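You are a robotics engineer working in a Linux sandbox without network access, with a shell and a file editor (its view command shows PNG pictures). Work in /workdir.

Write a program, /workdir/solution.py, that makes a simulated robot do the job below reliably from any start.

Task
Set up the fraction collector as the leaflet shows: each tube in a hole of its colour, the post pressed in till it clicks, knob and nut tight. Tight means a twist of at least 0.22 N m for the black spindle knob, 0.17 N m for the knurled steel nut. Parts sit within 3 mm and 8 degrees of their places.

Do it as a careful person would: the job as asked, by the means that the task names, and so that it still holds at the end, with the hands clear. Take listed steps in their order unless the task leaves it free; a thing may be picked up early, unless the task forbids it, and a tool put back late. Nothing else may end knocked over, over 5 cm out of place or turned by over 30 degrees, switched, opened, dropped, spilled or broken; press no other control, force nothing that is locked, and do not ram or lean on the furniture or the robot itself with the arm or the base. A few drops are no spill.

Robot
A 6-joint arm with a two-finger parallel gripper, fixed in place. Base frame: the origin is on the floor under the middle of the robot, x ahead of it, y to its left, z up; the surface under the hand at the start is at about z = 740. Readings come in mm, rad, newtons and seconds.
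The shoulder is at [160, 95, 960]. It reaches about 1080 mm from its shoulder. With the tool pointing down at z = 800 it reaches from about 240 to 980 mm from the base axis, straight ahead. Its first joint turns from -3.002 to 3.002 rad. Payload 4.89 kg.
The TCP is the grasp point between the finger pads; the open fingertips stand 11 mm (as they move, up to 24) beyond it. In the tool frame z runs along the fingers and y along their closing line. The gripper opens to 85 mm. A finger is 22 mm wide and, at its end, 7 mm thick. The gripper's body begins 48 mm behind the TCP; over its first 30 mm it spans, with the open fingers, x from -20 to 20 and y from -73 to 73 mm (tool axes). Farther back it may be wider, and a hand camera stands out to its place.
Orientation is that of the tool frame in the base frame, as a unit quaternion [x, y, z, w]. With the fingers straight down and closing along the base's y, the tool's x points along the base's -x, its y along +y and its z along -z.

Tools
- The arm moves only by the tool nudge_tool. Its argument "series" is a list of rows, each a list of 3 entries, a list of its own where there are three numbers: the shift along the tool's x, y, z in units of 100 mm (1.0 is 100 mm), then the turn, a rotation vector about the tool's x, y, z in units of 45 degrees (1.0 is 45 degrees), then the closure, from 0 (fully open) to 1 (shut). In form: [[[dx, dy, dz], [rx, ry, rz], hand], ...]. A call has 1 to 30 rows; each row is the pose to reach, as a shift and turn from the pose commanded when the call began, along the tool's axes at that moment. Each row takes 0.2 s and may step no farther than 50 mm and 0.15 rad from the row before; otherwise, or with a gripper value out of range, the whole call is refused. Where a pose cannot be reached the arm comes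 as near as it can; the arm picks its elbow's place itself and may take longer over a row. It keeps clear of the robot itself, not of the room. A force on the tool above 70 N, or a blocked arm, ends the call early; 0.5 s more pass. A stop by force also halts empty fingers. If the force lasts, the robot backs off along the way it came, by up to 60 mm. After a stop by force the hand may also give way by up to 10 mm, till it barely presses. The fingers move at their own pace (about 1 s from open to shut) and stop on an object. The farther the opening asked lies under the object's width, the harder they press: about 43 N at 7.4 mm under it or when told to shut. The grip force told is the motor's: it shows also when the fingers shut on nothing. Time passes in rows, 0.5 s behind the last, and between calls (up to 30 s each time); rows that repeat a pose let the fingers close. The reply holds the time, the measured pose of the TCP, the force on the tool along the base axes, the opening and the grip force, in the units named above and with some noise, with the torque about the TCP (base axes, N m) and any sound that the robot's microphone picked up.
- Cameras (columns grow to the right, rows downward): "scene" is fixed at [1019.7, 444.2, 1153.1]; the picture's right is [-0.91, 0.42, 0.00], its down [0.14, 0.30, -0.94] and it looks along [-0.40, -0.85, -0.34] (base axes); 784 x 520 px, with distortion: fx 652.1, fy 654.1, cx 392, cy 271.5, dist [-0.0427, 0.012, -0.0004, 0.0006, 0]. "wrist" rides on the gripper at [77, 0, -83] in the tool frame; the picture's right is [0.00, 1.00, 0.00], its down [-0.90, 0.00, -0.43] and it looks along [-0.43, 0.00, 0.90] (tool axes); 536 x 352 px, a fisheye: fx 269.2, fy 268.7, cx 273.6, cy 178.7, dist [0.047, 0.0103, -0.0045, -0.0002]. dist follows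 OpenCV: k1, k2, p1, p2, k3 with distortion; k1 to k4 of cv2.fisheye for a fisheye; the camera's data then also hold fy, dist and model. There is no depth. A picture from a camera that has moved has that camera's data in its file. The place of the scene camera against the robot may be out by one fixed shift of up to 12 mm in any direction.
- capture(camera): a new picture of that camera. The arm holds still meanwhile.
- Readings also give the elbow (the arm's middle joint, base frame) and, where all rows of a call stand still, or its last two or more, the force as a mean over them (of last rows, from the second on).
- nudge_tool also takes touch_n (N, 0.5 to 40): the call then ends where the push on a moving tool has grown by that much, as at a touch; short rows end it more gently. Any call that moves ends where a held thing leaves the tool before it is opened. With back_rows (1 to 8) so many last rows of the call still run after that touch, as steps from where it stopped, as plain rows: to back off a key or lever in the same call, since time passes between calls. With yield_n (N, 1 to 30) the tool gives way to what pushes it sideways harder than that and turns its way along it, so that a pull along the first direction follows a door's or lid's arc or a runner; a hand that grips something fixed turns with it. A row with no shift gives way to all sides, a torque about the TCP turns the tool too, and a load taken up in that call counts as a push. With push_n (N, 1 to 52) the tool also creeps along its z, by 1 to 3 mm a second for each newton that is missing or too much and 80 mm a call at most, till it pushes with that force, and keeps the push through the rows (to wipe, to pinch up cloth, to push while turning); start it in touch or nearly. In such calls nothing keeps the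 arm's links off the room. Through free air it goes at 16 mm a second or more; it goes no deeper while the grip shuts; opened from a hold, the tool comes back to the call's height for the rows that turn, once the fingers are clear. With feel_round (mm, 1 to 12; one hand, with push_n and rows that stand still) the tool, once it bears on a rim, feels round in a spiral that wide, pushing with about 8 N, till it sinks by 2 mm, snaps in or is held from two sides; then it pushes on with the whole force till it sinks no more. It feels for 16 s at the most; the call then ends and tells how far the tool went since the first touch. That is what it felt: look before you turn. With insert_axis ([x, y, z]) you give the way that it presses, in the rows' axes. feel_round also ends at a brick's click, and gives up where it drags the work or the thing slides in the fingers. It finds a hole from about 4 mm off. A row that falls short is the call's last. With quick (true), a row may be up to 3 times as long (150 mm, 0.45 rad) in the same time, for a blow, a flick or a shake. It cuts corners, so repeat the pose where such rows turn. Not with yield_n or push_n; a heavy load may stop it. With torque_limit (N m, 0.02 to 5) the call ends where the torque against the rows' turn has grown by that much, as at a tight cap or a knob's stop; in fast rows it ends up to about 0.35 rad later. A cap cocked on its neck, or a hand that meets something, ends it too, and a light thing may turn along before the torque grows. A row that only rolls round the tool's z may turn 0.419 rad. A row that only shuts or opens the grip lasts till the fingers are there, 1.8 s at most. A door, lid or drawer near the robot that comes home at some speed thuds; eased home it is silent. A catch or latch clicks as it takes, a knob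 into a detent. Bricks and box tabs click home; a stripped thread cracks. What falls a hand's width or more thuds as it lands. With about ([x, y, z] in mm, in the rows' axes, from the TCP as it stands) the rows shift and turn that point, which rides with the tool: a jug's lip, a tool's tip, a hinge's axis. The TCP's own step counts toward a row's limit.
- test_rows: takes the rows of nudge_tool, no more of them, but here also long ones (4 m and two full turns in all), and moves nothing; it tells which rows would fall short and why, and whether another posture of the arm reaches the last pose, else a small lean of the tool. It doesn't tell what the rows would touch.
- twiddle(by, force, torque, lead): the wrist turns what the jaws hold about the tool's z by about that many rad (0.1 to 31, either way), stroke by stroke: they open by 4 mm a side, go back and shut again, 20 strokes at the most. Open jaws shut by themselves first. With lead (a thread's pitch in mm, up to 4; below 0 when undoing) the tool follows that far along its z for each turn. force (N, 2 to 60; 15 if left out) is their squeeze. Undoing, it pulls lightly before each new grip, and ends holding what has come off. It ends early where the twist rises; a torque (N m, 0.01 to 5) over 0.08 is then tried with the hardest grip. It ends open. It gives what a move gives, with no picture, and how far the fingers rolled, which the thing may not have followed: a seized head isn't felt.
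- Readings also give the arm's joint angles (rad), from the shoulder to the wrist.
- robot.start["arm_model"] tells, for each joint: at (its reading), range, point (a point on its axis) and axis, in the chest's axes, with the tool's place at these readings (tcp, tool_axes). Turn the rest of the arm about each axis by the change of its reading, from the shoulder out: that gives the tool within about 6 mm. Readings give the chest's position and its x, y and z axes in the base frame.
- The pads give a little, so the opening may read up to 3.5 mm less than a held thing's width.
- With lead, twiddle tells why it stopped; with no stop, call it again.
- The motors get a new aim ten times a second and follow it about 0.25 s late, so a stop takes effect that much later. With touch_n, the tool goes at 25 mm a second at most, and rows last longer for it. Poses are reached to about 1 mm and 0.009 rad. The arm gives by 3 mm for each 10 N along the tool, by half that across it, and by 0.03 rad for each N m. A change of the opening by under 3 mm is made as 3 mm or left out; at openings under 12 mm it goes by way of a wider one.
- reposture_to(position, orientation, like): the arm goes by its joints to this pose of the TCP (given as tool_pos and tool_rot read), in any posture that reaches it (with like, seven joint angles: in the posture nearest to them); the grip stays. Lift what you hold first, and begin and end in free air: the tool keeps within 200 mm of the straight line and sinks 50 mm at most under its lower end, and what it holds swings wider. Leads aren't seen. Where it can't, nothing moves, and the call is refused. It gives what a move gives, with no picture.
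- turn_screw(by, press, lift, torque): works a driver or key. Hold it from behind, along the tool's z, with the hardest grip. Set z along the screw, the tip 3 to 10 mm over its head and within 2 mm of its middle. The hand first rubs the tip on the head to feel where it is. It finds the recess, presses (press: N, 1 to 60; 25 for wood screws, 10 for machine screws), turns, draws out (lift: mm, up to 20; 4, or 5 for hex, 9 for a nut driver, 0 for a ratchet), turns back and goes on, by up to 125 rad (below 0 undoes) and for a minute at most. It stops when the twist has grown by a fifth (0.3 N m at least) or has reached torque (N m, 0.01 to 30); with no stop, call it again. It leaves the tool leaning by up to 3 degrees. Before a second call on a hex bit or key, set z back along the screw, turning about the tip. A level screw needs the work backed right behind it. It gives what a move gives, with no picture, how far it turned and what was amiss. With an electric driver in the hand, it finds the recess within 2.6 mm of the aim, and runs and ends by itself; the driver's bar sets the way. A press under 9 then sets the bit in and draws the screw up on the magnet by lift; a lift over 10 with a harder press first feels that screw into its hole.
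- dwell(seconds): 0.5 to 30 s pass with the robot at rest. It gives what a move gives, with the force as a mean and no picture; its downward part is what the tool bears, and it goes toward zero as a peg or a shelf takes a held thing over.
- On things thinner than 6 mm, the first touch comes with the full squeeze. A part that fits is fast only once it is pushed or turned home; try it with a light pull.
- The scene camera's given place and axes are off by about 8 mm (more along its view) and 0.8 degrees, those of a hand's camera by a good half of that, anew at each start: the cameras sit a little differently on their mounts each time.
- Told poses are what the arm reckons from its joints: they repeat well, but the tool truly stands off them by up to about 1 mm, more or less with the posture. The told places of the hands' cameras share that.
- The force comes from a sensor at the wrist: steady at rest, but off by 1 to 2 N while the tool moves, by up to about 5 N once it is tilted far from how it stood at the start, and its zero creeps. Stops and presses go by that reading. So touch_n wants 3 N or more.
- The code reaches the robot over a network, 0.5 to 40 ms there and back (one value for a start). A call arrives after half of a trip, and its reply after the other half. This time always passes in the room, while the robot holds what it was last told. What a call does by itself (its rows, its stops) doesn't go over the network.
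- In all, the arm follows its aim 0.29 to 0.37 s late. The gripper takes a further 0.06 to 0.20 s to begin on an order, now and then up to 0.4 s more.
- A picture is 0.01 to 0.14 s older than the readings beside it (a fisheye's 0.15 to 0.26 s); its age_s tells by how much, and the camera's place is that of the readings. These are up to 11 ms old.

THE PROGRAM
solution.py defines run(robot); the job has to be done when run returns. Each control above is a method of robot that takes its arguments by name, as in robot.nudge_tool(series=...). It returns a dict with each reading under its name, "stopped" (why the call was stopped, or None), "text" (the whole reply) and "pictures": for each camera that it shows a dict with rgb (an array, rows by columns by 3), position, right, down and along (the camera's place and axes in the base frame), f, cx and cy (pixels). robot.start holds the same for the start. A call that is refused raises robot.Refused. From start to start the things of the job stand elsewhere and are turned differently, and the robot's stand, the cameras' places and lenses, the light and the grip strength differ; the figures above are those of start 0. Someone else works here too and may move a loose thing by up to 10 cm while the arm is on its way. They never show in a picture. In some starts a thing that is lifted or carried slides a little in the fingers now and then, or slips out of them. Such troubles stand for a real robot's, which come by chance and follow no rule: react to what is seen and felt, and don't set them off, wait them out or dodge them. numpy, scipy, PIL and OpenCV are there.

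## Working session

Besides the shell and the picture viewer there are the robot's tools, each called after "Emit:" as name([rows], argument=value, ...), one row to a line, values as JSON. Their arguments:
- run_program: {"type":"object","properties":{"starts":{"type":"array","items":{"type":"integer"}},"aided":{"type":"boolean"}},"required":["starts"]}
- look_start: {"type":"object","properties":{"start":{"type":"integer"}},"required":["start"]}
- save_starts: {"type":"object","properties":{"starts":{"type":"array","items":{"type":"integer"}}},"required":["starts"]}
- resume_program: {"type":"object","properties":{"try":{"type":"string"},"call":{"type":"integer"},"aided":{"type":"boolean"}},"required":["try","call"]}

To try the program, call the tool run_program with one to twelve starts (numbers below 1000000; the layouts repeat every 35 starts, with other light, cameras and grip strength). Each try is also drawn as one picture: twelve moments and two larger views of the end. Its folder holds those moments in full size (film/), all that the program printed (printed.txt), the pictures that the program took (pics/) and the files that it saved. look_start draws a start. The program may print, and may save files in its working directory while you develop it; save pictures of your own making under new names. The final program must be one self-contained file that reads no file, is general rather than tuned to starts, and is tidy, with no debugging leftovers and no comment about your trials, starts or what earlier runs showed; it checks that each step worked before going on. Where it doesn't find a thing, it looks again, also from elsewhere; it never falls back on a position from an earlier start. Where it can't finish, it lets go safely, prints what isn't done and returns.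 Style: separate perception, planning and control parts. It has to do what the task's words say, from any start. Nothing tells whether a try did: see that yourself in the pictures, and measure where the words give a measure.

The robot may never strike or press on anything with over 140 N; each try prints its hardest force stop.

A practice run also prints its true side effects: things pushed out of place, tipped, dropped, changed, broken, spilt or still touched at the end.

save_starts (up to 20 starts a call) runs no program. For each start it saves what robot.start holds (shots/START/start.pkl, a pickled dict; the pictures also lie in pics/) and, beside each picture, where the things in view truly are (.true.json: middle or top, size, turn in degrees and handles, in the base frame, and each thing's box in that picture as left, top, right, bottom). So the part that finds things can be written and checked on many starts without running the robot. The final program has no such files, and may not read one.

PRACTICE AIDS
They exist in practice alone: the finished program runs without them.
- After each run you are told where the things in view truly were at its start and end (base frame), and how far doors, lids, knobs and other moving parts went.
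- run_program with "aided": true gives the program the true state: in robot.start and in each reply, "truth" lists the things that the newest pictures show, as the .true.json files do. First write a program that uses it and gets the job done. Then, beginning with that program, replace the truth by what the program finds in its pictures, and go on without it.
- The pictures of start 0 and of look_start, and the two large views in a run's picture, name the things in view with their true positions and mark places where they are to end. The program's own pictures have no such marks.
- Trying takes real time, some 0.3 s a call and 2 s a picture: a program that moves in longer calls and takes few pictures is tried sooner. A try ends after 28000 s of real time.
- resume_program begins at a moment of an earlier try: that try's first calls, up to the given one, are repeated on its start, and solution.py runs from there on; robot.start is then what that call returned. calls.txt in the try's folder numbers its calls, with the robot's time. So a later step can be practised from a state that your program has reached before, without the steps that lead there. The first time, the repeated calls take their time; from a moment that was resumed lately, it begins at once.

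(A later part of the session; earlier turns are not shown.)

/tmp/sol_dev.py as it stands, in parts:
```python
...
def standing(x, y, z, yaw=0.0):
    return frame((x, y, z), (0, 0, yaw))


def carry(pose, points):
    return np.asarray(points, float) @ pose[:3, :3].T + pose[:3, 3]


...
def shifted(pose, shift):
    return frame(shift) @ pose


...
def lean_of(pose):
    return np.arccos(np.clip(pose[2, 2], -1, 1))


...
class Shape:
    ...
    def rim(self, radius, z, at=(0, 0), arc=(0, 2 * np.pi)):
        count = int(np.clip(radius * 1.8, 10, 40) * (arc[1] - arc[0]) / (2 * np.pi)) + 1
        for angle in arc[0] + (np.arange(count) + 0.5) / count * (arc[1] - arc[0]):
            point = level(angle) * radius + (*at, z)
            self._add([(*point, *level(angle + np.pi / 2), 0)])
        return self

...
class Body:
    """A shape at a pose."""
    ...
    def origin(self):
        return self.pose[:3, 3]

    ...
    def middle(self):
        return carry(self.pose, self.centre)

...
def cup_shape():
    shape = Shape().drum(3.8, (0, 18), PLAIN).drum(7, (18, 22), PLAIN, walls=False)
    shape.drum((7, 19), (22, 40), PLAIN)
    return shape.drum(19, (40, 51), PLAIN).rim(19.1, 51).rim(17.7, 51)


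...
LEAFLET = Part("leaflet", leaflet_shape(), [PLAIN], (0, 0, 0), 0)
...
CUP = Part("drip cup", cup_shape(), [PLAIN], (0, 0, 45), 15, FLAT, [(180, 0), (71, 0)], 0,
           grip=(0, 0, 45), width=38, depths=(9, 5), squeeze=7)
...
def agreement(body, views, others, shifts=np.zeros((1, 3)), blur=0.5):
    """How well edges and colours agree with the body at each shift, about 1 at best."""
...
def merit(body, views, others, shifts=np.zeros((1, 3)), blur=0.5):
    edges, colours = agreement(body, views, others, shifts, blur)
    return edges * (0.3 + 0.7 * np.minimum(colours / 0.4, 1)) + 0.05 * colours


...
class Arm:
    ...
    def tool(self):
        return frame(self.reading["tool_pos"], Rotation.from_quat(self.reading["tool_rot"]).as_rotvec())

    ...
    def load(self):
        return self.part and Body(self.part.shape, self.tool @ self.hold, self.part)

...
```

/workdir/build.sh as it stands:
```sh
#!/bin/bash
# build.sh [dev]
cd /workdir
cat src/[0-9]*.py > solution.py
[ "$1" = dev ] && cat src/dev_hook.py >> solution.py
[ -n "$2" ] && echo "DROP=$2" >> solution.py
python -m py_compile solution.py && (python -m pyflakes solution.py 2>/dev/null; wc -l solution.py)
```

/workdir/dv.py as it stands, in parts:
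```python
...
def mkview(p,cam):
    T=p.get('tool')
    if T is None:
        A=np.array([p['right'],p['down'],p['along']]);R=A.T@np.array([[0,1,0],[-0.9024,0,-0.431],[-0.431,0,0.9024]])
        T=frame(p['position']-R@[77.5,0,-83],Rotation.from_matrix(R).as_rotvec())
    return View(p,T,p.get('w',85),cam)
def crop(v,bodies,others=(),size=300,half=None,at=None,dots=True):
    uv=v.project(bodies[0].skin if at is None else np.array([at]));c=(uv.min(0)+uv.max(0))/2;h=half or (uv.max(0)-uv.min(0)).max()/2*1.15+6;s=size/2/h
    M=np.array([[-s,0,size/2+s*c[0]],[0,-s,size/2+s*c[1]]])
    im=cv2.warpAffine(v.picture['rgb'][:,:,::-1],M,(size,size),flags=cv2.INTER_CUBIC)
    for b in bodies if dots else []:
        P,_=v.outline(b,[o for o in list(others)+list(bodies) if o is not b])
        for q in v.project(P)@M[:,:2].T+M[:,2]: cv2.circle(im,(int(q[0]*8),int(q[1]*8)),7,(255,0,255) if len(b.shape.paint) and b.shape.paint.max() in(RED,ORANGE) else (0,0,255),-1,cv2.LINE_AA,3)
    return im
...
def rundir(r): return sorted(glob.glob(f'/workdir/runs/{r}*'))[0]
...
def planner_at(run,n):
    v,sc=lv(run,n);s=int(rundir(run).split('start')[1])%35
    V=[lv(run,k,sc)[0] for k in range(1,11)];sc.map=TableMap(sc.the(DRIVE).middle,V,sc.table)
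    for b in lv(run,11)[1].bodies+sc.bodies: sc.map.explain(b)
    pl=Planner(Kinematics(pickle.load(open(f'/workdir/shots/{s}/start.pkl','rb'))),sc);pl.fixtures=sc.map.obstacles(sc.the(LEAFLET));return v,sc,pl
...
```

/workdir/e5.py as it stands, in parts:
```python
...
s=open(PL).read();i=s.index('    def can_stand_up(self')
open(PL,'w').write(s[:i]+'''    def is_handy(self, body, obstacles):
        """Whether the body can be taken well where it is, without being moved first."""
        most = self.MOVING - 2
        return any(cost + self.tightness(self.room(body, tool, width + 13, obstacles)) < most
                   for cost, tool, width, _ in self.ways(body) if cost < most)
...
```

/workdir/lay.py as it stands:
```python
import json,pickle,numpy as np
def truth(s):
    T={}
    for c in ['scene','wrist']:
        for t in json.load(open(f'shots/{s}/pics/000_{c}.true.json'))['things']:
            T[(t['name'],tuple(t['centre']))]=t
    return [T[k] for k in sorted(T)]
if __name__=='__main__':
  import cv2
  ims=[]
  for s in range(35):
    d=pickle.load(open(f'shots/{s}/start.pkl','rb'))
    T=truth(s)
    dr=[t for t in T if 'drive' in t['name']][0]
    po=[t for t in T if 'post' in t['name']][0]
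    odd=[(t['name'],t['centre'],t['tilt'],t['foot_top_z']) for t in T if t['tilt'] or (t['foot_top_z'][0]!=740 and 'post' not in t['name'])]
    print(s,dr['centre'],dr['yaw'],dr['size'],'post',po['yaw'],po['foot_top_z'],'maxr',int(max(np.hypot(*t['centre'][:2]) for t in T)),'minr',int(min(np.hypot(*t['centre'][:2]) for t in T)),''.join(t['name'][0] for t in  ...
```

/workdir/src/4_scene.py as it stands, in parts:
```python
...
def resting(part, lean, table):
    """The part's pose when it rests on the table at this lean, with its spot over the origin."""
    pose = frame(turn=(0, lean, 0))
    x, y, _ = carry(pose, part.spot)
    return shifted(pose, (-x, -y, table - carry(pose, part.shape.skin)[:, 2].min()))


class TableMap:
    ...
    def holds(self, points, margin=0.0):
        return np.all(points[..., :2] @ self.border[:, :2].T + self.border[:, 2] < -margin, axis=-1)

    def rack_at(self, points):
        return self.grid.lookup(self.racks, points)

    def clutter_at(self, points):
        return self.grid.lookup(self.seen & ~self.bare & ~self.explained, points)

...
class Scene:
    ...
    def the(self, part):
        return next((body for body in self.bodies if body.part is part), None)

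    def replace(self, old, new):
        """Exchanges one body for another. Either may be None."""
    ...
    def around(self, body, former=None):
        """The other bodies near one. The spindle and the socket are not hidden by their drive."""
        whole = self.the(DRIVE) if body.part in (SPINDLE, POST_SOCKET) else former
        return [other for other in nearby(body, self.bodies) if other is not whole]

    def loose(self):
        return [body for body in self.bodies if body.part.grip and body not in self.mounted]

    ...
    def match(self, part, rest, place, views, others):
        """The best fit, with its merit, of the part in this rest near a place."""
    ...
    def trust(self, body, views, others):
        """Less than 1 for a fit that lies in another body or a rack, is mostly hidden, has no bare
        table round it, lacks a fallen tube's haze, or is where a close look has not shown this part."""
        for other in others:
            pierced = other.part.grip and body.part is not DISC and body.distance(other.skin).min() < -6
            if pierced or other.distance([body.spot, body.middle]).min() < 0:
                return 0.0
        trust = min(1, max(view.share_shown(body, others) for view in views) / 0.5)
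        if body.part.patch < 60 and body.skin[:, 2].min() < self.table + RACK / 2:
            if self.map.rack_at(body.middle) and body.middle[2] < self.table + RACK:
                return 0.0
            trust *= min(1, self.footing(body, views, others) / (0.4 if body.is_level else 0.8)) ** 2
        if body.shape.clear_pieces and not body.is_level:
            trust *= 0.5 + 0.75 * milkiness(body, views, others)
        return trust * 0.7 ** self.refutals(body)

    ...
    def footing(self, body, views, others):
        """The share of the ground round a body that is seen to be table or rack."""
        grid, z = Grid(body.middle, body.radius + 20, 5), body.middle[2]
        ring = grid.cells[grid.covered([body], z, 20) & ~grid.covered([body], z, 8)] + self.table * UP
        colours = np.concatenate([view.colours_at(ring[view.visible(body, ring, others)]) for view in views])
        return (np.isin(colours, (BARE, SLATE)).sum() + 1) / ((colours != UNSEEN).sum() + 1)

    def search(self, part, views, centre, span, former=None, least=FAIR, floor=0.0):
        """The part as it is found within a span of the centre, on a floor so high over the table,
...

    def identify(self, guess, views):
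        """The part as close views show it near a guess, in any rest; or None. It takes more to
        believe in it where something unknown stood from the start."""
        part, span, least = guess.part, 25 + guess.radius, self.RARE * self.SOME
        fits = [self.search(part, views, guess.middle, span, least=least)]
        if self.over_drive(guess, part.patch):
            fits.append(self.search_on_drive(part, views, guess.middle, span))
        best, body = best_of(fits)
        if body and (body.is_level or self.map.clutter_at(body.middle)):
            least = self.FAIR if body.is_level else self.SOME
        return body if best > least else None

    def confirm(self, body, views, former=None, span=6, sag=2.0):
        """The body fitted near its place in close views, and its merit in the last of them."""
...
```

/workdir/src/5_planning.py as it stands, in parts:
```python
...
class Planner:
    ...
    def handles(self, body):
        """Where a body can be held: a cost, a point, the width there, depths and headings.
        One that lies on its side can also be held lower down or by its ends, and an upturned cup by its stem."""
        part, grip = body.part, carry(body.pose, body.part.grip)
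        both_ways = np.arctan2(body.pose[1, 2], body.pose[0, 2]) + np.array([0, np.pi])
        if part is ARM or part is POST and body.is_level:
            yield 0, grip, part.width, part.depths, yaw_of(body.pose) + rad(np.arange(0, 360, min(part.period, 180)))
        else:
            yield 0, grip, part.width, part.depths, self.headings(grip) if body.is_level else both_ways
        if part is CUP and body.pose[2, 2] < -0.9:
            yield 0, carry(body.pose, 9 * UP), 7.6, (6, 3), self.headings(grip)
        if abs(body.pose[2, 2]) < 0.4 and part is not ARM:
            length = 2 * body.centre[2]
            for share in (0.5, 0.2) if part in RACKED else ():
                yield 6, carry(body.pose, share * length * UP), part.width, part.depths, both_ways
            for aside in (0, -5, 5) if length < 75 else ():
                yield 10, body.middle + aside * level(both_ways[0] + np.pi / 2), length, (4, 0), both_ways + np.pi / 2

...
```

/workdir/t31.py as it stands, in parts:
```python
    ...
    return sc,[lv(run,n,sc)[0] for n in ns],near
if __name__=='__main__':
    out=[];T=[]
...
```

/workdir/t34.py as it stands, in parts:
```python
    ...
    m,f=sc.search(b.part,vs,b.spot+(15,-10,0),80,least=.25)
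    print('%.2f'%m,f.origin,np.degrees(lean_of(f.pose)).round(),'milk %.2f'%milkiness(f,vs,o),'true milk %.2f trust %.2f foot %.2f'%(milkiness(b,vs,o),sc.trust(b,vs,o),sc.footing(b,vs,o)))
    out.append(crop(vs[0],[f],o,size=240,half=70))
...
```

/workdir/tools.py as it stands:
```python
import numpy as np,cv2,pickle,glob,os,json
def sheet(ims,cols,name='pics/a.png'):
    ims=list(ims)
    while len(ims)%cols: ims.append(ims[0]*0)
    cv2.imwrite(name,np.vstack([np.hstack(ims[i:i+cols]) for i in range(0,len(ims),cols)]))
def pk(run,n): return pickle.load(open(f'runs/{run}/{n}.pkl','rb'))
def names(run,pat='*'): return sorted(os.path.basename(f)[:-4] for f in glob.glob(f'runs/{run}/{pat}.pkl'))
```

View /workdir/runs/031_start356/film.png

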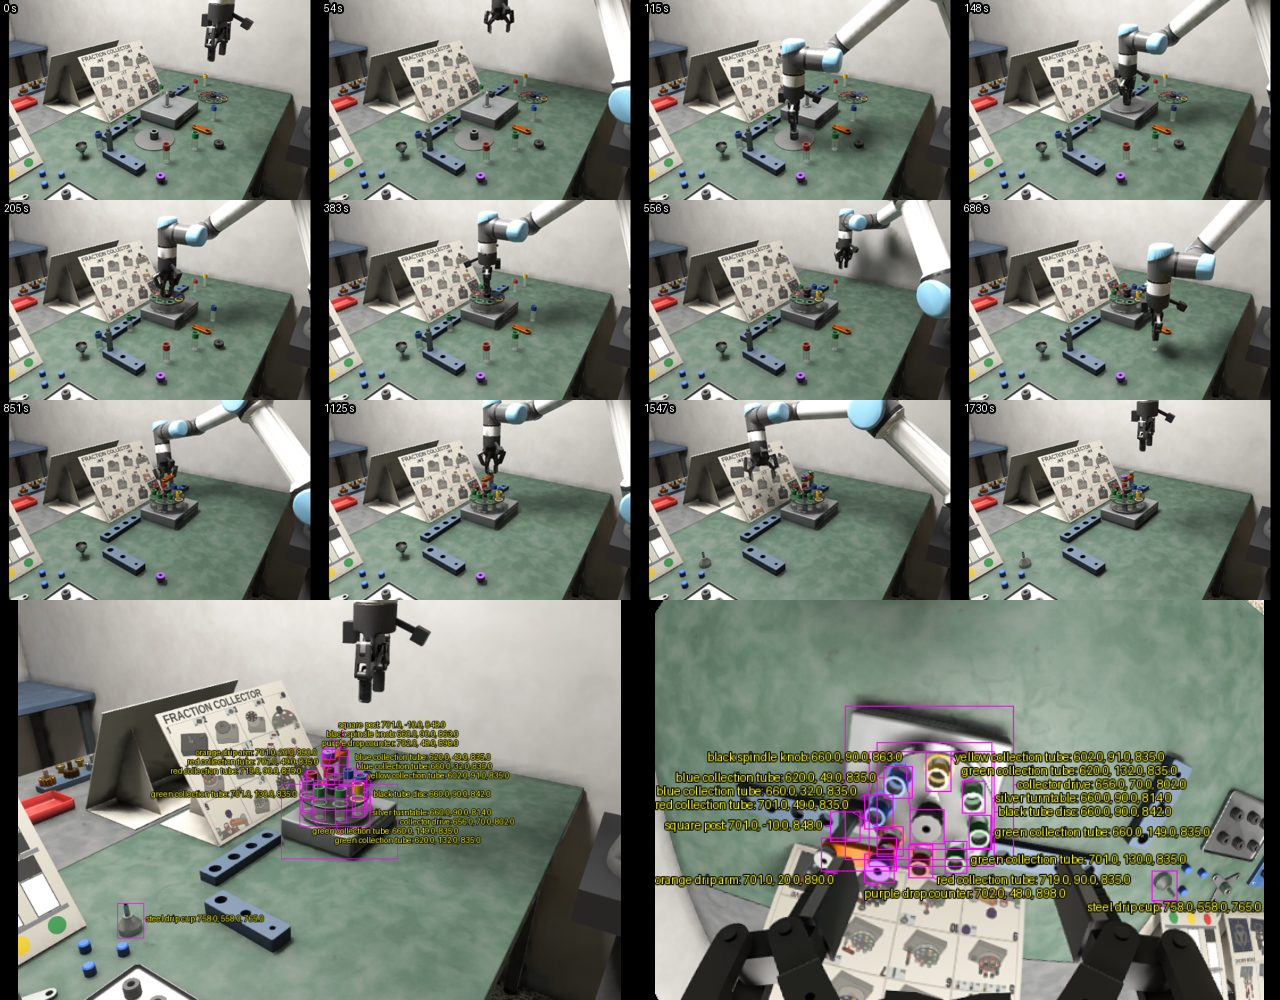

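```bash
cd /workdir && sed -n 380,432p runs/031_start356/calls.txt | cut -c1-140 | tr '\n' ';'; echo; ls runs/031_start356/pics/*_wrist.png | sed 's/.*\///;s/_wrist.png//' | tr '\n' ' '; cat runs/031_start356/pics/659_wrist.json; cat dv.py
```

```text
380 1152.3 s capture;381 1154.0 s nudge_tool;382 1156.0 s nudge_tool;383 1157.3 s nudge_tool;384 1157.3 s capture;385 1159.1 s nudge_tool;386 1160.5 s nudge_tool;387 1160.5 s capture;388 1164.8 s nudge_tool;389 1164.8 s capture;390 1167.8 s nudge_tool;391 1167.8 s capture;392 1172.5 s nudge_tool;393 1172.5 s capture;394 1176.4 s nudge_tool;395 1176.4 s capture;396 1180.8 s nudge_tool;397 1180.9 s capture;398 1183.8 s nudge_tool;399 1183.8 s capture;400 1187.3 s nudge_tool;401 1187.4 s capture;402 1191.2 s nudge_tool;403 1191.2 s capture;404 1193.6 s nudge_tool;405 1193.6 s capture;406 1197.2 s nudge_tool;407 1197.2 s capture;408 1200.3 s nudge_tool;409 1200.4 s capture;410 1206.3 s nudge_tool;411 1206.3 s capture;412 1209.2 s nudge_tool;413 1209.3 s capture;414 1212.9 s nudge_tool;415 1212.9 s capture;416 1219.4 s nudge_tool;417 1219.4 s capture;418 1222.5 s nudge_tool;419 1222.5 s capture;420 1228.0 s nudge_tool;421 1228.1 s capture;422 1231.2 s nudge_tool;423 1231.2 s capture;424 1236.7 s nudge_tool;425 1236.7 s capture;426 1241.8 s nudge_tool;427 1241.8 s capture;428 1250.5 s nudge_tool;429 1252.0 s nudge_tool;430 1252.0 s capture;431 1254.7 s nudge_tool;432 1254.7 s capture;
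000 002 005 007 009 012 014 017 019 022 025 028 030 033 035 038 042 045 053 055 057 065 068 071 073 080 083 085 092 095 098 100 108 110 114 134 136 139 146 148 153 156 158 160 168 170 174 177 179 181 188 190 194 197 200 202 208 210 216 219 221 223 229 231 239 242 244 246 253 255 260 263 265 267 274 276 280 283 285 287 294 296 300 303 305 307 314 316 320 330 332 334 341 343 345 349 352 355 357 363 370 372 378 380 384 408 410 412 418 420 424 427 429 431 433 435 437 440 442 444 446 448 450 452 454 456 458 460 462 464 466 468 472 474 476 478 480 482 484 486 488 491 494 497 499 501 503 505 507 509 511 513 515 517 519 522 524 526 528 530 532 535 538 540 542 544 546 548 550 553 555 557 559 561 563 565 567 569 571 574 576 578 580 582 584 587 589 591 593 595 597 599 601 603 605 607 610 612 614 616 618 621 623 625 627 629 631 633 635 637 639 641 643 646 648 650 652 654 657 659 {"position": [794.1, 196.2, 1013.3], "right": [0.5523, 0.8336, 0.0014], "down": [0.822, -0.545, 0.165], "along": [0.1383, -0.0901, -0.9863], "f": 269.2, "cx": 273.6, "cy": 178.7, "fy": 268.7, "dist": [0.047, 0.0103, -0.0045, -0.0002], "model": "fisheye", "age_s": 0.184}import glob,time,sys,pickle,os,re
_src=''.join(open(f).read() for f in sorted(glob.glob('/workdir/src/[0-9]*.py')))
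open('/tmp/sol_dev.py','w').write(_src);sys.path.insert(0,'/tmp')
from sol_dev import *
from tools import *
from lay import truth
np.set_printoptions(precision=3,suppress=True,linewidth=200)
def mkview(p,cam):
    T=p.get('tool')
    if T is None:
        A=np.array([p['right'],p['down'],p['along']]);R=A.T@np.array([[0,1,0],[-0.9024,0,-0.431],[-0.431,0,0.9024]])
        T=frame(p['position']-R@[77.5,0,-83],Rotation.from_matrix(R).as_rotvec())
    return View(p,T,p.get('w',85),cam)
def crop(v,bodies,others=(),size=300,half=None,at=None,dots=True):
    uv=v.project(bodies[0].skin if at is None else np.array([at]));c=(uv.min(0)+uv.max(0))/2;h=half or (uv.max(0)-uv.min(0)).max()/2*1.15+6;s=size/2/h
    M=np.array([[-s,0,size/2+s*c[0]],[0,-s,size/2+s*c[1]]])
    im=cv2.warpAffine(v.picture['rgb'][:,:,::-1],M,(size,size),flags=cv2.INTER_CUBIC)
    for b in bodies if dots else []:
        P,_=v.outline(b,[o for o in list(others)+list(bodies) if o is not b])
        for q in v.project(P)@M[:,:2].T+M[:,2]: cv2.circle(im,(int(q[0]*8),int(q[1]*8)),7,(255,0,255) if len(b.shape.paint) and b.shape.paint.max() in(RED,ORANGE) else (0,0,255),-1,cv2.LINE_AA,3)
    return im
PAL=np.array([(128,128,128),(200,230,200),(0,0,255),(0,128,255),(0,255,255),(0,160,0),(255,0,0),(255,0,170),(200,150,110),(0,0,0)],np.uint8)
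PARTS={p.name:p for p in [DRIVE,SPINDLE,POST_SOCKET,LEAFLET,DISC,*LOOSE_PARTS]}
def rundir(r): return sorted(glob.glob(f'/workdir/runs/{r}*'))[0]
def lv(run,n,sc=None):
    d=pickle.load(open(f'{rundir(run)}/v{n:03d}.pkl','rb'));p=d['picture'];p['rgb']=cv2.imdecode(p['rgb'],1)
    if sc is None:
        sc=Scene();sc.camera.mount=d['mount'];sc.camera.cast=d['cast'];sc.table=d['table']
        for nm,pose,m in d['bodies']:
            b=Body(PARTS[nm].shape,pose,PARTS[nm]);sc.bodies.append(b)
            if m: sc.mounted.append(b)
    v=View(p,d['tool'],d['w'],sc.camera);v.n=n
    v.held=Body(PARTS[d['part']].shape,d['tool']@d['hold'],PARTS[d['part']]) if d['part'] else None
    return v,sc
def full(v,bodies=(),s=1):
    im=cv2.resize(v.picture['rgb'][::-1,::-1,::-1],None,fx=s,fy=s,interpolation=cv2.INTER_CUBIC)
    for b in bodies:
        P,_=v.outline(b,[o for o in bodies if o is not b])
        for q in (v.size-.5-v.project(P))*s-.5: cv2.circle(im,(int(q[0]*8),int(q[1]*8)),5,(0,255,255) if b.part and RED in b.part.colours else (0,0,255),-1,cv2.LINE_AA,3)
    return im
def planner_at(run,n):
    v,sc=lv(run,n);s=int(rundir(run).split('start')[1])%35
    V=[lv(run,k,sc)[0] for k in range(1,11)];sc.map=TableMap(sc.the(DRIVE).middle,V,sc.table)
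    for b in lv(run,11)[1].bodies+sc.bodies: sc.map.explain(b)
    pl=Planner(Kinematics(pickle.load(open(f'/workdir/shots/{s}/start.pkl','rb'))),sc);pl.fixtures=sc.map.obstacles(sc.the(LEAFLET));return v,sc,pl
def topmap(run,n,at=None,span=330,s=1.4):
    v,sc,pl=planner_at(run,n);at=pl.scene.the(DRIVE).middle if at is None else np.array(at,float)
    V=[lv(run,k,sc)[0] for k in range(1,11)];g=Grid(at,span,1/s);ims=[]
    for u in V:
        px=u.project(g.cells+sc.table*UP);im=u.sample(u.image,px);im[(u.colours_at(g.cells+sc.table*UP)==UNSEEN)]=np.nan;ims.append(im)
    im=np.nan_to_num(np.nanmedian(ims,0)).astype(np.uint8)[:,:,::-1].copy();im2=im.copy()
    q=lambda p:tuple(((p[:2]-at[:2]+g.span)*s).astype(int))
    for p in pl.fixtures: cv2.circle(im2,q(p),1,(0,0,255) if p[2]<sc.table+40 else (255,0,255),-1)
    for b in sc.bodies:
        for p in b.skin[::3]: cv2.circle(im2,q(p),0,(0,255,255),-1)
    return np.hstack([im[::-1],im2[::-1]])
```

```bash
cd /workdir && python - <<'EOF'
import cv2,numpy as np
ids=[420,427,429,431,433,435,437,440,442,444,446,448,450,452,454,456]
ims=[]
for i in ids:
    im=cv2.imread(f'runs/031_start356/pics/{i:03d}_wrist.png')[::-1,::-1].copy()
    im=cv2.resize(im,None,fx=.75,fy=.75,interpolation=cv2.INTER_AREA)
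    cv2.putText(im,str(i),(4,16),0,.55,(0,0,255),2);ims.append(im)
cv2.imwrite('/tmp/s.png',np.vstack([np.hstack(ims[k:k+4]) for k in range(0,16,4)]))
EOF
cp solution.py old/solution_031.py; ./build.sh dev
```

```text
2211 solution.py
```

View /tmp/s.png

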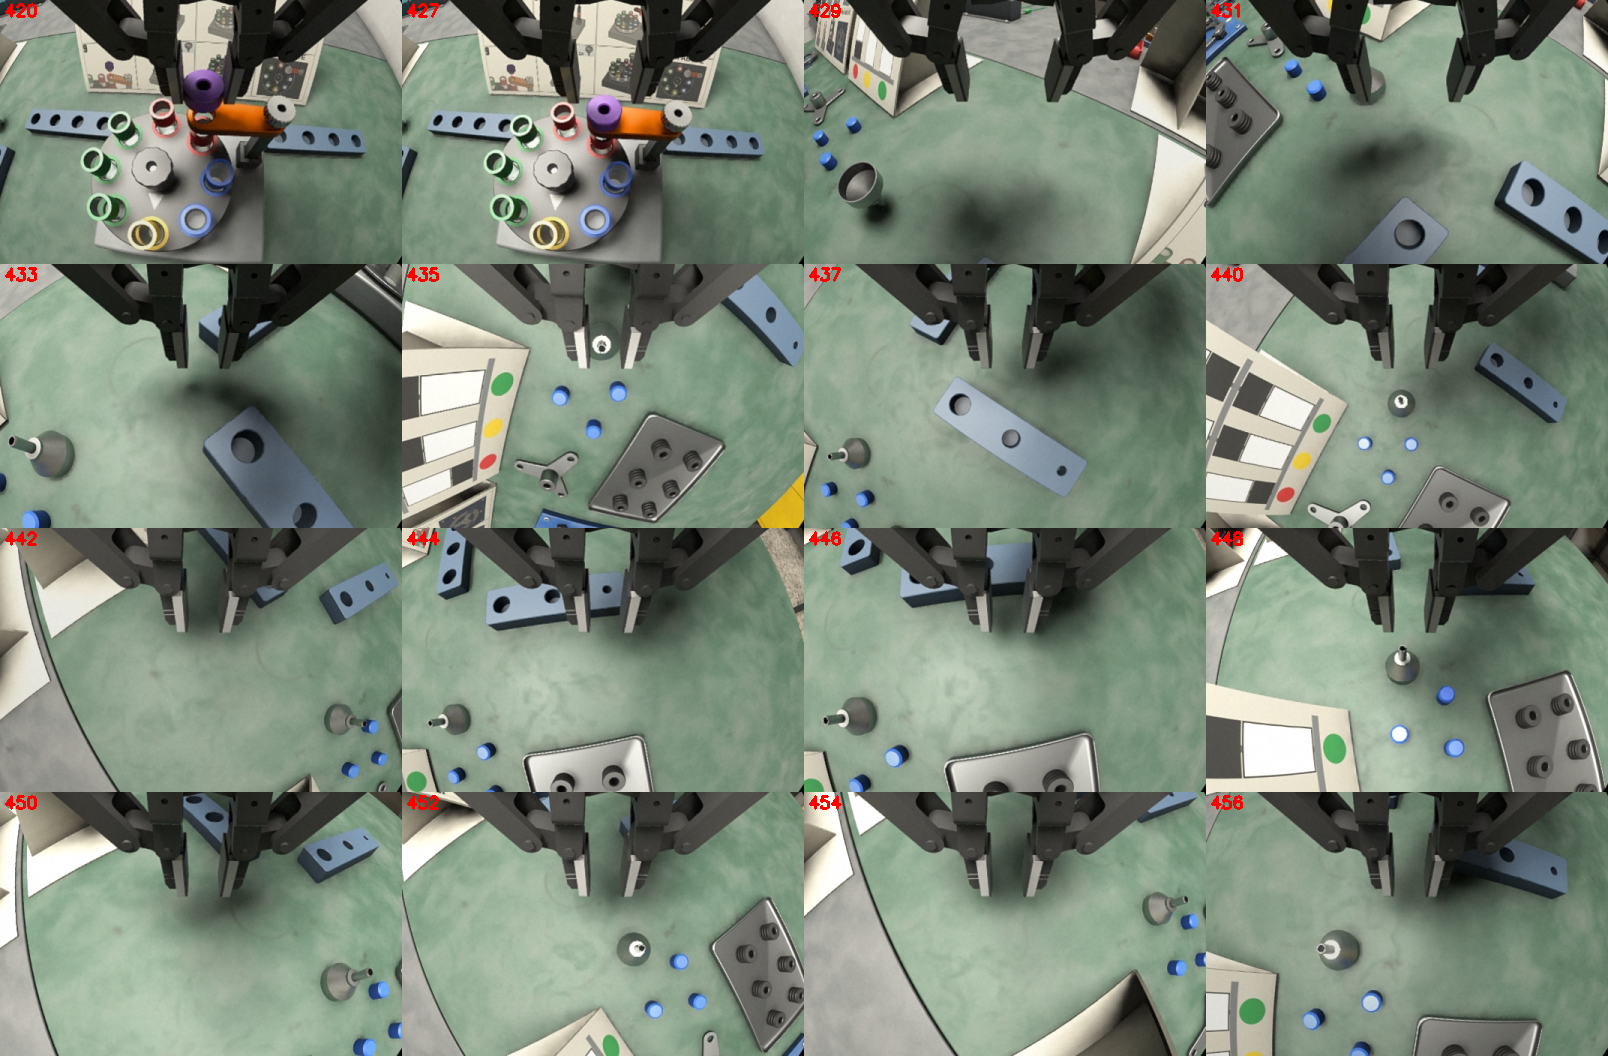

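Emit:
run_program(starts=[356])

```text
start 356: the program ran to its end; ended at 1248 s after 414 calls; force stops 0; side effects: none; picture: runs/032_start356/film.png
truly, at the start (base frame, mm): collector drive middle [657.0, 70.0, 802.0], turned -90.0 degrees; silver turntable middle [603.0, 271.0, 758.0], turned -90.0 degrees; black tube disc middle [570.0, -213.0, 750.0], turned -84.0 degrees; red collection tube middle [492.0, 362.0, 775.0], turned 130.0 degrees; red collection tube middle [683.0, -231.0, 775.0], turned 20.0 degrees; green collection tube middle [445.0, 248.0, 775.0], turned 29.0 degrees; green collection tube middle [795.0, -65.0, 775.0], turned -30.0 degrees; green collection tube middle [717.0, 277.0, 775.0], turned 86.0 degrees; yellow collection tube middle [675.0, -341.0, 775.0], turned -139.0 degrees; blue collection tube middle [728.0, 431.0, 775.0], turned -161.0 degrees; blue collection tube middle [474.0, 17.0, 775.0], turned 36.0 degrees; orange drip arm middle [479.0, 118.0, 746.0], turned -6.0 degrees; purple drop counter middle [457.0, 448.0, 752.0], turned 117.0 degrees; steel drip cup middle [743.0, 496.0, 765.0], turned -26.0 degrees; black spindle knob middle [380.0, 186.0, 751.0], turned -36.0 degrees; square post middle [667.0, 439.0, 802.0], turned -95.0 degrees
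truly, at the end (base frame, mm): collector drive middle [656.0, 70.0, 802.0], turned -90.0 degrees; silver turntable middle [660.0, 90.0, 814.0], turned -107.0 degrees; black tube disc middle [660.0, 90.0, 842.0], turned -90.0 degrees; red collection tube middle [718.0, 90.0, 835.0], turned 112.0 degrees; red collection tube middle [702.0, 49.0, 835.0], turned 45.0 degrees; green collection tube middle [660.0, 147.0, 835.0], turned 10.0 degrees; green collection tube middle [619.0, 130.0, 835.0], turned 4.0 degrees; green collection tube middle [701.0, 131.0, 835.0], turned 31.0 degrees; yellow collection tube middle [602.0, 90.0, 835.0], turned -100.0 degrees; blue collection tube middle [661.0, 31.0, 835.0], turned 168.0 degrees; blue collection tube middle [619.0, 48.0, 835.0], turned 9.0 degrees; orange drip arm middle [701.0, 20.0, 890.0], turned -90.0 degrees; purple drop counter middle [702.0, 49.0, 898.0], turned 74.0 degrees; steel drip cup middle [702.0, 48.0, 915.0], turned 7.0 degrees; black spindle knob middle [660.0, 90.0, 863.0], turned -94.0 degrees; square post middle [701.0, -10.0, 848.0], turned -90.0 degrees
All is set up.
```

```bash
cd /workdir && export OMP_NUM_THREADS=1 && sed -n '/STEP drip cup/,$p' runs/032_start356/log.txt | grep -v '^  \.' | cut -c1-170 | head -30; ls runs/032_start356/v*.pkl | tail -1
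cat > t356.py <<'EOF'
from dv import *
import json
run='032_start356'
N=len(glob.glob(rundir(run)+'/v*.pkl'))
v,sc,pl=planner_at(run,N-6)
print([(b.part.name,b.origin.round()) for b in sc.loose()])
def pv(i,w):
    p=json.load(open(f'runs/031_start356/pics/{i:03d}_wrist.json'));p['rgb']=cv2.imread(f'runs/031_start356/pics/{i:03d}_wrist.png')[:,:,::-1].copy();p['w']=w
    u=mkview(p,sc.camera);u.n=i;return u
W={429:51,431:51,433:21,435:21,437:51,440:51}
ids=[429,431,433,435,437,440,442,444,446,448,450,452,454,456]
V={i:pv(i,W.get(i,21)) for i in ids}
for b in sc.loose(): sc.replace(b,None)
true=Body(CUP.shape,shifted(resting(CUP,np.pi,sc.table),(758,558,0)),CUP)
if __name__=='__main__':
    oth=sc.around(true)
    print('clutter',sc.map.clutter_at(true.middle),'holds',[ (m,sc.map.holds(true.middle,m)) for m in (0,10,15,30,60)],'rack',sc.map.rack_at(true.middle),'from workplace',np.linalg.norm((true.middle-carry(sc.the(LEAFLET).pose,(0,-170,0)))[:2]))
    m,fit=sc.confirm(true,[V[i] for i in (435,440,448)]);print(m,fit.origin)
    for i in ids: print(i,V[i].tool[:3,3].round(),np.round(agreement(fit,[V[i]],oth),2).ravel(),'trust %.2f foot %.2f'%(sc.trust(fit,[V[i]],oth),sc.footing(fit,[V[i]],oth)))
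    cv2.imwrite('/tmp/s.png',np.vstack([np.hstack([crop(V[i],[fit],size=220) for i in ids[k:k+7]]) for k in (0,7)]))
EOF
python t356.py
```

```text
== STEP drip cup call 387
 grasp drip cup(740.7,494.0,-1.9 y-0.0) 740.7,494.0,56.9 h36 t0.0 o51 None slack 18.5 0.5s
 view 112 847.2,425.1,116.3 h36 t18.0
 view 113 741.3,494.3,87.2 h36 t0.4
 confirm [112, 113] 0.00 drip cup(742.3,496.5,-1.8 y-0.0) d [1.6 2.5 0.1]
 search drip cup drip cup(642.2,554.1,2.1 y-26.8 l70) 0.41 1s
 confirm [113] 0.53 drip cup(642.2,554.3,1.7 y-24.4 l70) d [ 0.   0.2 -0.4]
 grasp drip cup(642.2,554.3,1.7 y-24.4 l70) 683.6,530.5,30.0 h-30 t-24.0 o51 None slack 7.7 0.3s
 view 114 715.0,395.4,53.4 h-19 t-15.9
 view 115 683.2,529.8,76.4 h-30 t-24.1
 confirm [114, 115] 0.67 drip cup(642.0,553.3,3.1 y-21.7 l69) d [-0.2 -1.   1.4]
 grasp drip cup(642.0,553.3,3.1 y-21.7 l69) 683.5,529.9,31.7 h-29 t-24.0 o51 None slack 8.9 0.2s
 held 0.72 d [ 1.8 -0.3 -0. ] a0.1
 view 116 756.5,49.5,281.1 h4 t18.0
 held 0.72 d [ 1.9 -0.2 -0. ] a0.1
 view 117 692.5,48.4,237.1 h4 t45.4
 confirm [117, 116] 0.73 drop counter(700.8,48.4,143.9 y-90.0) d [ 0.  -0.2  0.1]
 insert seat 692.7,48.1,204.3 h4 t45.3
 held 0.56 d [ 1.5 -0.5 -0. ] a0.1
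 view 118 693.1,47.7,204.2 h4 t45.1
 inserted True err [ 0.7 -0.6  0.2] aside 0.7
 view 119 692.9,47.1,238.1 h4 t45.1
 confirm [119] 0.67 drip cup(701.8,47.8,148.2 y-90.0) d [ 1.  -0.6 -0.2]
runs/032_start356/v119.pkl
[('drip cup', array([741., 494., 738.]))]
clutter False holds [(0, np.True_), (10, np.True_), (15, np.True_), (30, np.True_), (60, np.True_)] rack False from workplace 499.75211258406404
0.5326828580178946 [757.919 556.766 790.545]
429 [848. 425. 856.] [-0.09  0.16] trust 1.00 foot 0.63
431 [741. 493. 827.] [0.5  0.55] trust 0.97 foot 1.00
433 [730. 421. 801.] [0.56 0.41] trust 1.00 foot 0.98
435 [763. 542. 829.] [0.29 0.31] trust 1.00 foot 1.00
437 [644. 388. 852.] [0.61 0.42] trust 1.00 foot 0.99
440 [763. 535. 915.] [0.8  0.28] trust 1.00 foot 1.00
442 [853. 388. 853.] [0.59 0.45] trust 1.00 foot 1.00
444 [563. 500. 855.] [0.51 0.5 ] trust 1.00 foot 0.99
446 [598. 502. 812.] [0.45 0.58] trust 1.00 foot 0.99
448 [754. 564. 865.] [0.56 0.37] trust 1.00 foot 0.99
450 [841. 432. 833.] [0.58 0.54] trust 1.00 foot 0.99
452 [763. 498. 866.] [0.59 0.19] trust 1.00 foot 0.99
454 [904. 458. 826.] [0.62 0.62] trust 1.00 foot 1.00
456 [701. 498. 825.] [0.55 0.44] trust 1.00 foot 0.99
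```

View /tmp/s.png

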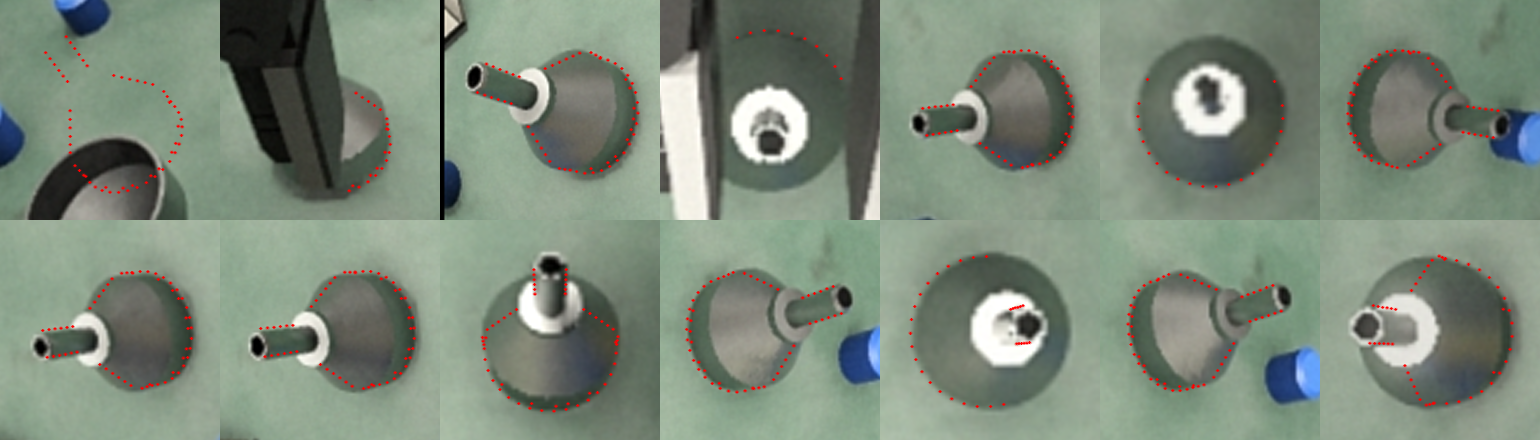

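```bash
cd /workdir && export OMP_NUM_THREADS=1 && cat > t356b.py <<'EOF'
from t356 import *
m,fit=sc.confirm(true,[V[i] for i in (435,440,448)])
print('recognise 433,435',sc.confirm(fit,[V[433],V[435]])[0])
for ref in (0,1):
    sc.refuted=[fit]*ref
    for trio in ((446,448,450),(452,454,456)):
        vs=[V[i] for i in trio]
        r=sc.search(CUP,vs,fit.middle,25+fit.radius,least=.1);print('refutals',ref,trio,'%.2f'%r[0],r[1] and (r[1].middle.round(),np.degrees(lean_of(r[1].pose)).round()),'identify',bool(sc.identify(fit,vs)))
def variant(k):
    s=cup_shape()
    if k>=1: s.rim(7,18).rim(3.6,0)
    if k>=2: s.rim(2.4,0)
    if k>=3: s.rim(19,40)
    return s
SH=[variant(k) for k in range(4)]
print('upturned')
for i in ids[1:]:
    print(i,[round(float(merit(Body(s,fit.pose,CUP),[V[i]],sc.around(fit))[0]),2) for s in SH])
print('logged')
rows=[]
for d in sorted(glob.glob('runs/0[23][0-9]_start*/log.txt')):
    if not re.search('/0(29|30|32)_',d): continue
    r=d.split('/')[1]
    for l in open(d):
        g=re.match(r' confirm \[([\d, ]+)\] ([\d.]+) drip cup\(([-\d.]+),([-\d.]+),([-\d.]+) y([-\d.]+)( l(\d+))?',l)
        if not g or float(g[2])<.3: continue
        ns=[int(x) for x in g[1].split(',')];u,s2=lv(r,ns[-1]);vs=[lv(r,n,s2)[0] for n in ns]
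        cup=[b for b in s2.bodies if b.part is CUP]
        p=np.array([float(g[3]),float(g[4]),float(g[5])+740])
        if g[7]:
            if not cup or np.linalg.norm(cup[0].origin-p)>8: continue
            pose=cup[0].pose
        else: pose=standing(*p)
        for b in cup: s2.replace(b,None)
        out=[s2.confirm(Body(s,pose,CUP),vs) for s in SH]
        print(r,g[7] or '','z%.0f'%(p[2]-740),[round(float(o[0]),2) for o in out],[round(float(np.linalg.norm(o[1].origin-out[0][1].origin)),1) for o in out[1:]])
EOF
python t356b.py
```

```text
[('drip cup', array([741., 494., 738.]))]
recognise 433,435 0.22680179141066478
refutals 0 (446, 448, 450) 0.46 (array([758., 557., 765.]), np.float64(180.0)) identify True
refutals 0 (452, 454, 456) 0.50 (array([758., 557., 765.]), np.float64(180.0)) identify True
refutals 1 (446, 448, 450) 0.32 (array([758., 557., 765.]), np.float64(180.0)) identify False
refutals 1 (452, 454, 456) 0.35 (array([758., 557., 765.]), np.float64(180.0)) identify True
upturned
431 [0.53, 0.52, 0.51, 0.49]
433 [0.58, 0.48, 0.52, 0.56]
435 [0.27, 0.22, 0.33, 0.38]
437 [0.63, 0.52, 0.55, 0.58]
440 [0.65, 0.46, 0.45, 0.56]
442 [0.62, 0.53, 0.56, 0.61]
444 [0.53, 0.44, 0.45, 0.48]
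446 [0.48, 0.41, 0.43, 0.46]
448 [0.55, 0.44, 0.46, 0.53]
450 [0.61, 0.54, 0.58, 0.61]
452 [0.38, 0.3, 0.33, 0.42]
454 [0.65, 0.6, 0.63, 0.66]
456 [0.57, 0.49, 0.53, 0.56]
logged
029_start112  z-0 [0.65, 0.65, 0.65, 0.65] [0.1, 0.1, 0.2]
029_start112  z149 [0.7, 0.69, 0.69, 0.69] [0.0, 0.0, 0.1]
029_start117  z-1 [0.64, 0.59, 0.59, 0.61] [0.0, 0.0, 0.2]
029_start117  z148 [0.7, 0.7, 0.7, 0.69] [0.0, 0.0, 0.4]
029_start117  z146 [0.62, 0.62, 0.62, 0.64] [0.0, 0.0, 0.1]
029_start120  z-1 [0.67, 0.62, 0.62, 0.64] [0.1, 0.1, 0.0]
029_start120  l69 z3 [0.67, 0.58, 0.57, 0.49] [0.1, 0.0, 0.1]
029_start120  l68 z2 [0.65, 0.58, 0.57, 0.57] [0.1, 0.0, 0.0]
029_start120  z148 [0.76, 0.76, 0.76, 0.75] [0.0, 0.0, 0.2]
029_start123  l70 z3 [0.53, 0.49, 0.49, 0.48] [0.9, 0.9, 0.6]
029_start123  l67 z1 [0.66, 0.62, 0.62, 0.62] [0.8, 0.8, 0.8]
029_start123  l180 z52 [0.47, 0.4, 0.46, 0.52] [0.3, 0.4, 0.2]
029_start123  l180 z52 [0.55, 0.44, 0.51, 0.56] [0.5, 0.2, 0.1]
029_start123  l180 z52 [0.53, 0.44, 0.5, 0.55] [0.3, 0.1, 0.1]
029_start123  l180 z52 [0.52, 0.44, 0.5, 0.56] [0.3, 0.3, 0.3]
029_start123  l180 z52 [0.53, 0.43, 0.49, 0.55] [0.3, 0.3, 0.3]
029_start123  l180 z52 [0.55, 0.44, 0.51, 0.56] [0.5, 0.1, 0.1]
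029_start123  l180 z52 [0.55, 0.46, 0.51, 0.57] [0.3, 0.1, 0.0]
029_start123  l180 z52 [0.56, 0.45, 0.51, 0.57] [0.3, 0.1, 0.1]
029_start123  l180 z52 [0.52, 0.42, 0.49, 0.57] [0.4, 0.4, 0.4]
029_start123  l180 z52 [0.54, 0.43, 0.5, 0.57] [0.4, 0.2, 0.1]
029_start123  l180 z52 [0.53, 0.42, 0.5, 0.56] [0.4, 0.2, 0.1]
029_start123  l180 z52 [0.53, 0.43, 0.49, 0.56] [0.6, 0.1, 0.1]
029_start123  l180 z52 [0.54, 0.45, 0.49, 0.55] [0.1, 0.0, 0.1]
029_start123  l180 z52 [0.53, 0.48, 0.49, 0.55] [1.8, 0.1, 0.1]
029_start123  l180 z51 [0.54, 0.43, 0.5, 0.56] [0.4, 0.1, 0.1]
029_start131  z0 [0.71, 0.67, 0.67, 0.67] [0.1, 0.1, 0.3]
029_start131  l180 z52 [0.58, 0.46, 0.54, 0.61] [0.3, 0.3, 0.1]
029_start131  l180 z52 [0.58, 0.47, 0.54, 0.61] [0.3, 0.1, 0.1]
029_start131  l180 z53 [0.58, 0.47, 0.54, 0.6] [0.2, 0.6, 0.3]
029_start131  l180 z52 [0.58, 0.48, 0.55, 0.61] [0.4, 0.3, 0.1]
029_start131  l180 z52 [0.6, 0.48, 0.55, 0.61] [0.3, 0.1, 0.3]
029_start131  l180 z52 [0.58, 0.47, 0.54, 0.61] [0.4, 0.1, 0.2]
029_start131  l180 z52 [0.6, 0.48, 0.55, 0.61] [0.2, 0.2, 0.1]
029_start131  l180 z53 [0.59, 0.48, 0.55, 0.61] [0.4, 0.3, 0.1]
029_start131  l180 z52 [0.58, 0.47, 0.55, 0.61] [0.3, 0.4, 0.1]
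029_start131  l180 z52 [0.59, 0.48, 0.55, 0.61] [0.3, 0.2, 0.2]
029_start131  l180 z53 [0.61, 0.5, 0.56, 0.62] [0.4, 0.2, 0.0]
029_start131  l180 z53 [0.59, 0.48, 0.54, 0.6] [0.2, 0.3, 0.1]
029_start131  l180 z53 [0.58, 0.48, 0.54, 0.61] [0.2, 0.2, 0.1]
029_start131  l180 z52 [0.6, 0.48, 0.55, 0.61] [0.4, 0.2, 0.2]
030_start142  z-1 [0.67, 0.66, 0.66, 0.65] [0.1, 0.1, 0.1]
030_start142  z148 [0.65, 0.65, 0.65, 0.65] [0.0, 0.0, 0.1]
030_start144  l69 z3 [0.31, 0.26, 0.24, 0.17] [0.4, 1.1, 1.3]
030_start144  z149 [0.76, 0.75, 0.75, 0.74] [0.0, 0.0, 0.7]
030_start147  z0 [0.76, 0.75, 0.75, 0.72] [0.2, 0.2, 0.1]
030_start147  z149 [0.67, 0.67, 0.67, 0.67] [0.0, 0.0, 0.1]
030_start151  z0 [0.69, 0.65, 0.65, 0.66] [0.0, 0.0, 0.1]
030_start151  z149 [0.68, 0.67, 0.67, 0.68] [0.0, 0.0, 0.1]
030_start158  z-0 [0.7, 0.67, 0.67, 0.67] [0.1, 0.1, 0.1]
030_start158  l180 z51 [0.33, 0.2, 0.24, 0.24] [1.7, 0.2, 0.2]
030_start158  l70 z3 [0.45, 0.42, 0.41, 0.41] [1.2, 1.7, 0.9]
030_start158  z148 [0.73, 0.73, 0.72, 0.68] [0.0, 0.0, 0.5]
030_start160  z-1 [0.66, 0.63, 0.63, 0.64] [0.2, 0.2, 0.2]
030_start160  z148 [0.72, 0.72, 0.72, 0.72] [0.0, 0.0, 0.1]
030_start163  z-2 [0.73, 0.59, 0.59, 0.71] [1.9, 1.9, 0.1]
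030_start163  z148 [0.71, 0.71, 0.71, 0.7] [0.0, 0.0, 0.2]
030_start166  z-0 [0.65, 0.61, 0.61, 0.61] [0.0, 0.0, 0.1]
030_start166  z149 [0.61, 0.61, 0.61, 0.61] [0.0, 0.0, 1.0]
030_start169  l68 z2 [0.03, 0.04, 0.04, 0.04] [0.2, 0.2, 3.5]
030_start169  l69 z4 [0.54, 0.45, 0.42, 0.4] [0.3, 0.4, 0.5]
030_start169  z148 [0.71, 0.71, 0.71, 0.67] [0.0, 0.0, 0.4]
030_start172  z-0 [0.68, 0.64, 0.64, 0.66] [0.1, 0.1, 0.1]
030_start172  z149 [0.67, 0.67, 0.67, 0.66] [0.0, 0.0, 0.1]
032_start356  l69 z3 [0.67, 0.6, 0.6, 0.51] [0.2, 0.2, 0.0]
032_start356  z148 [0.74, 0.74, 0.74, 0.63] [0.0, 0.0, 4.9]
```

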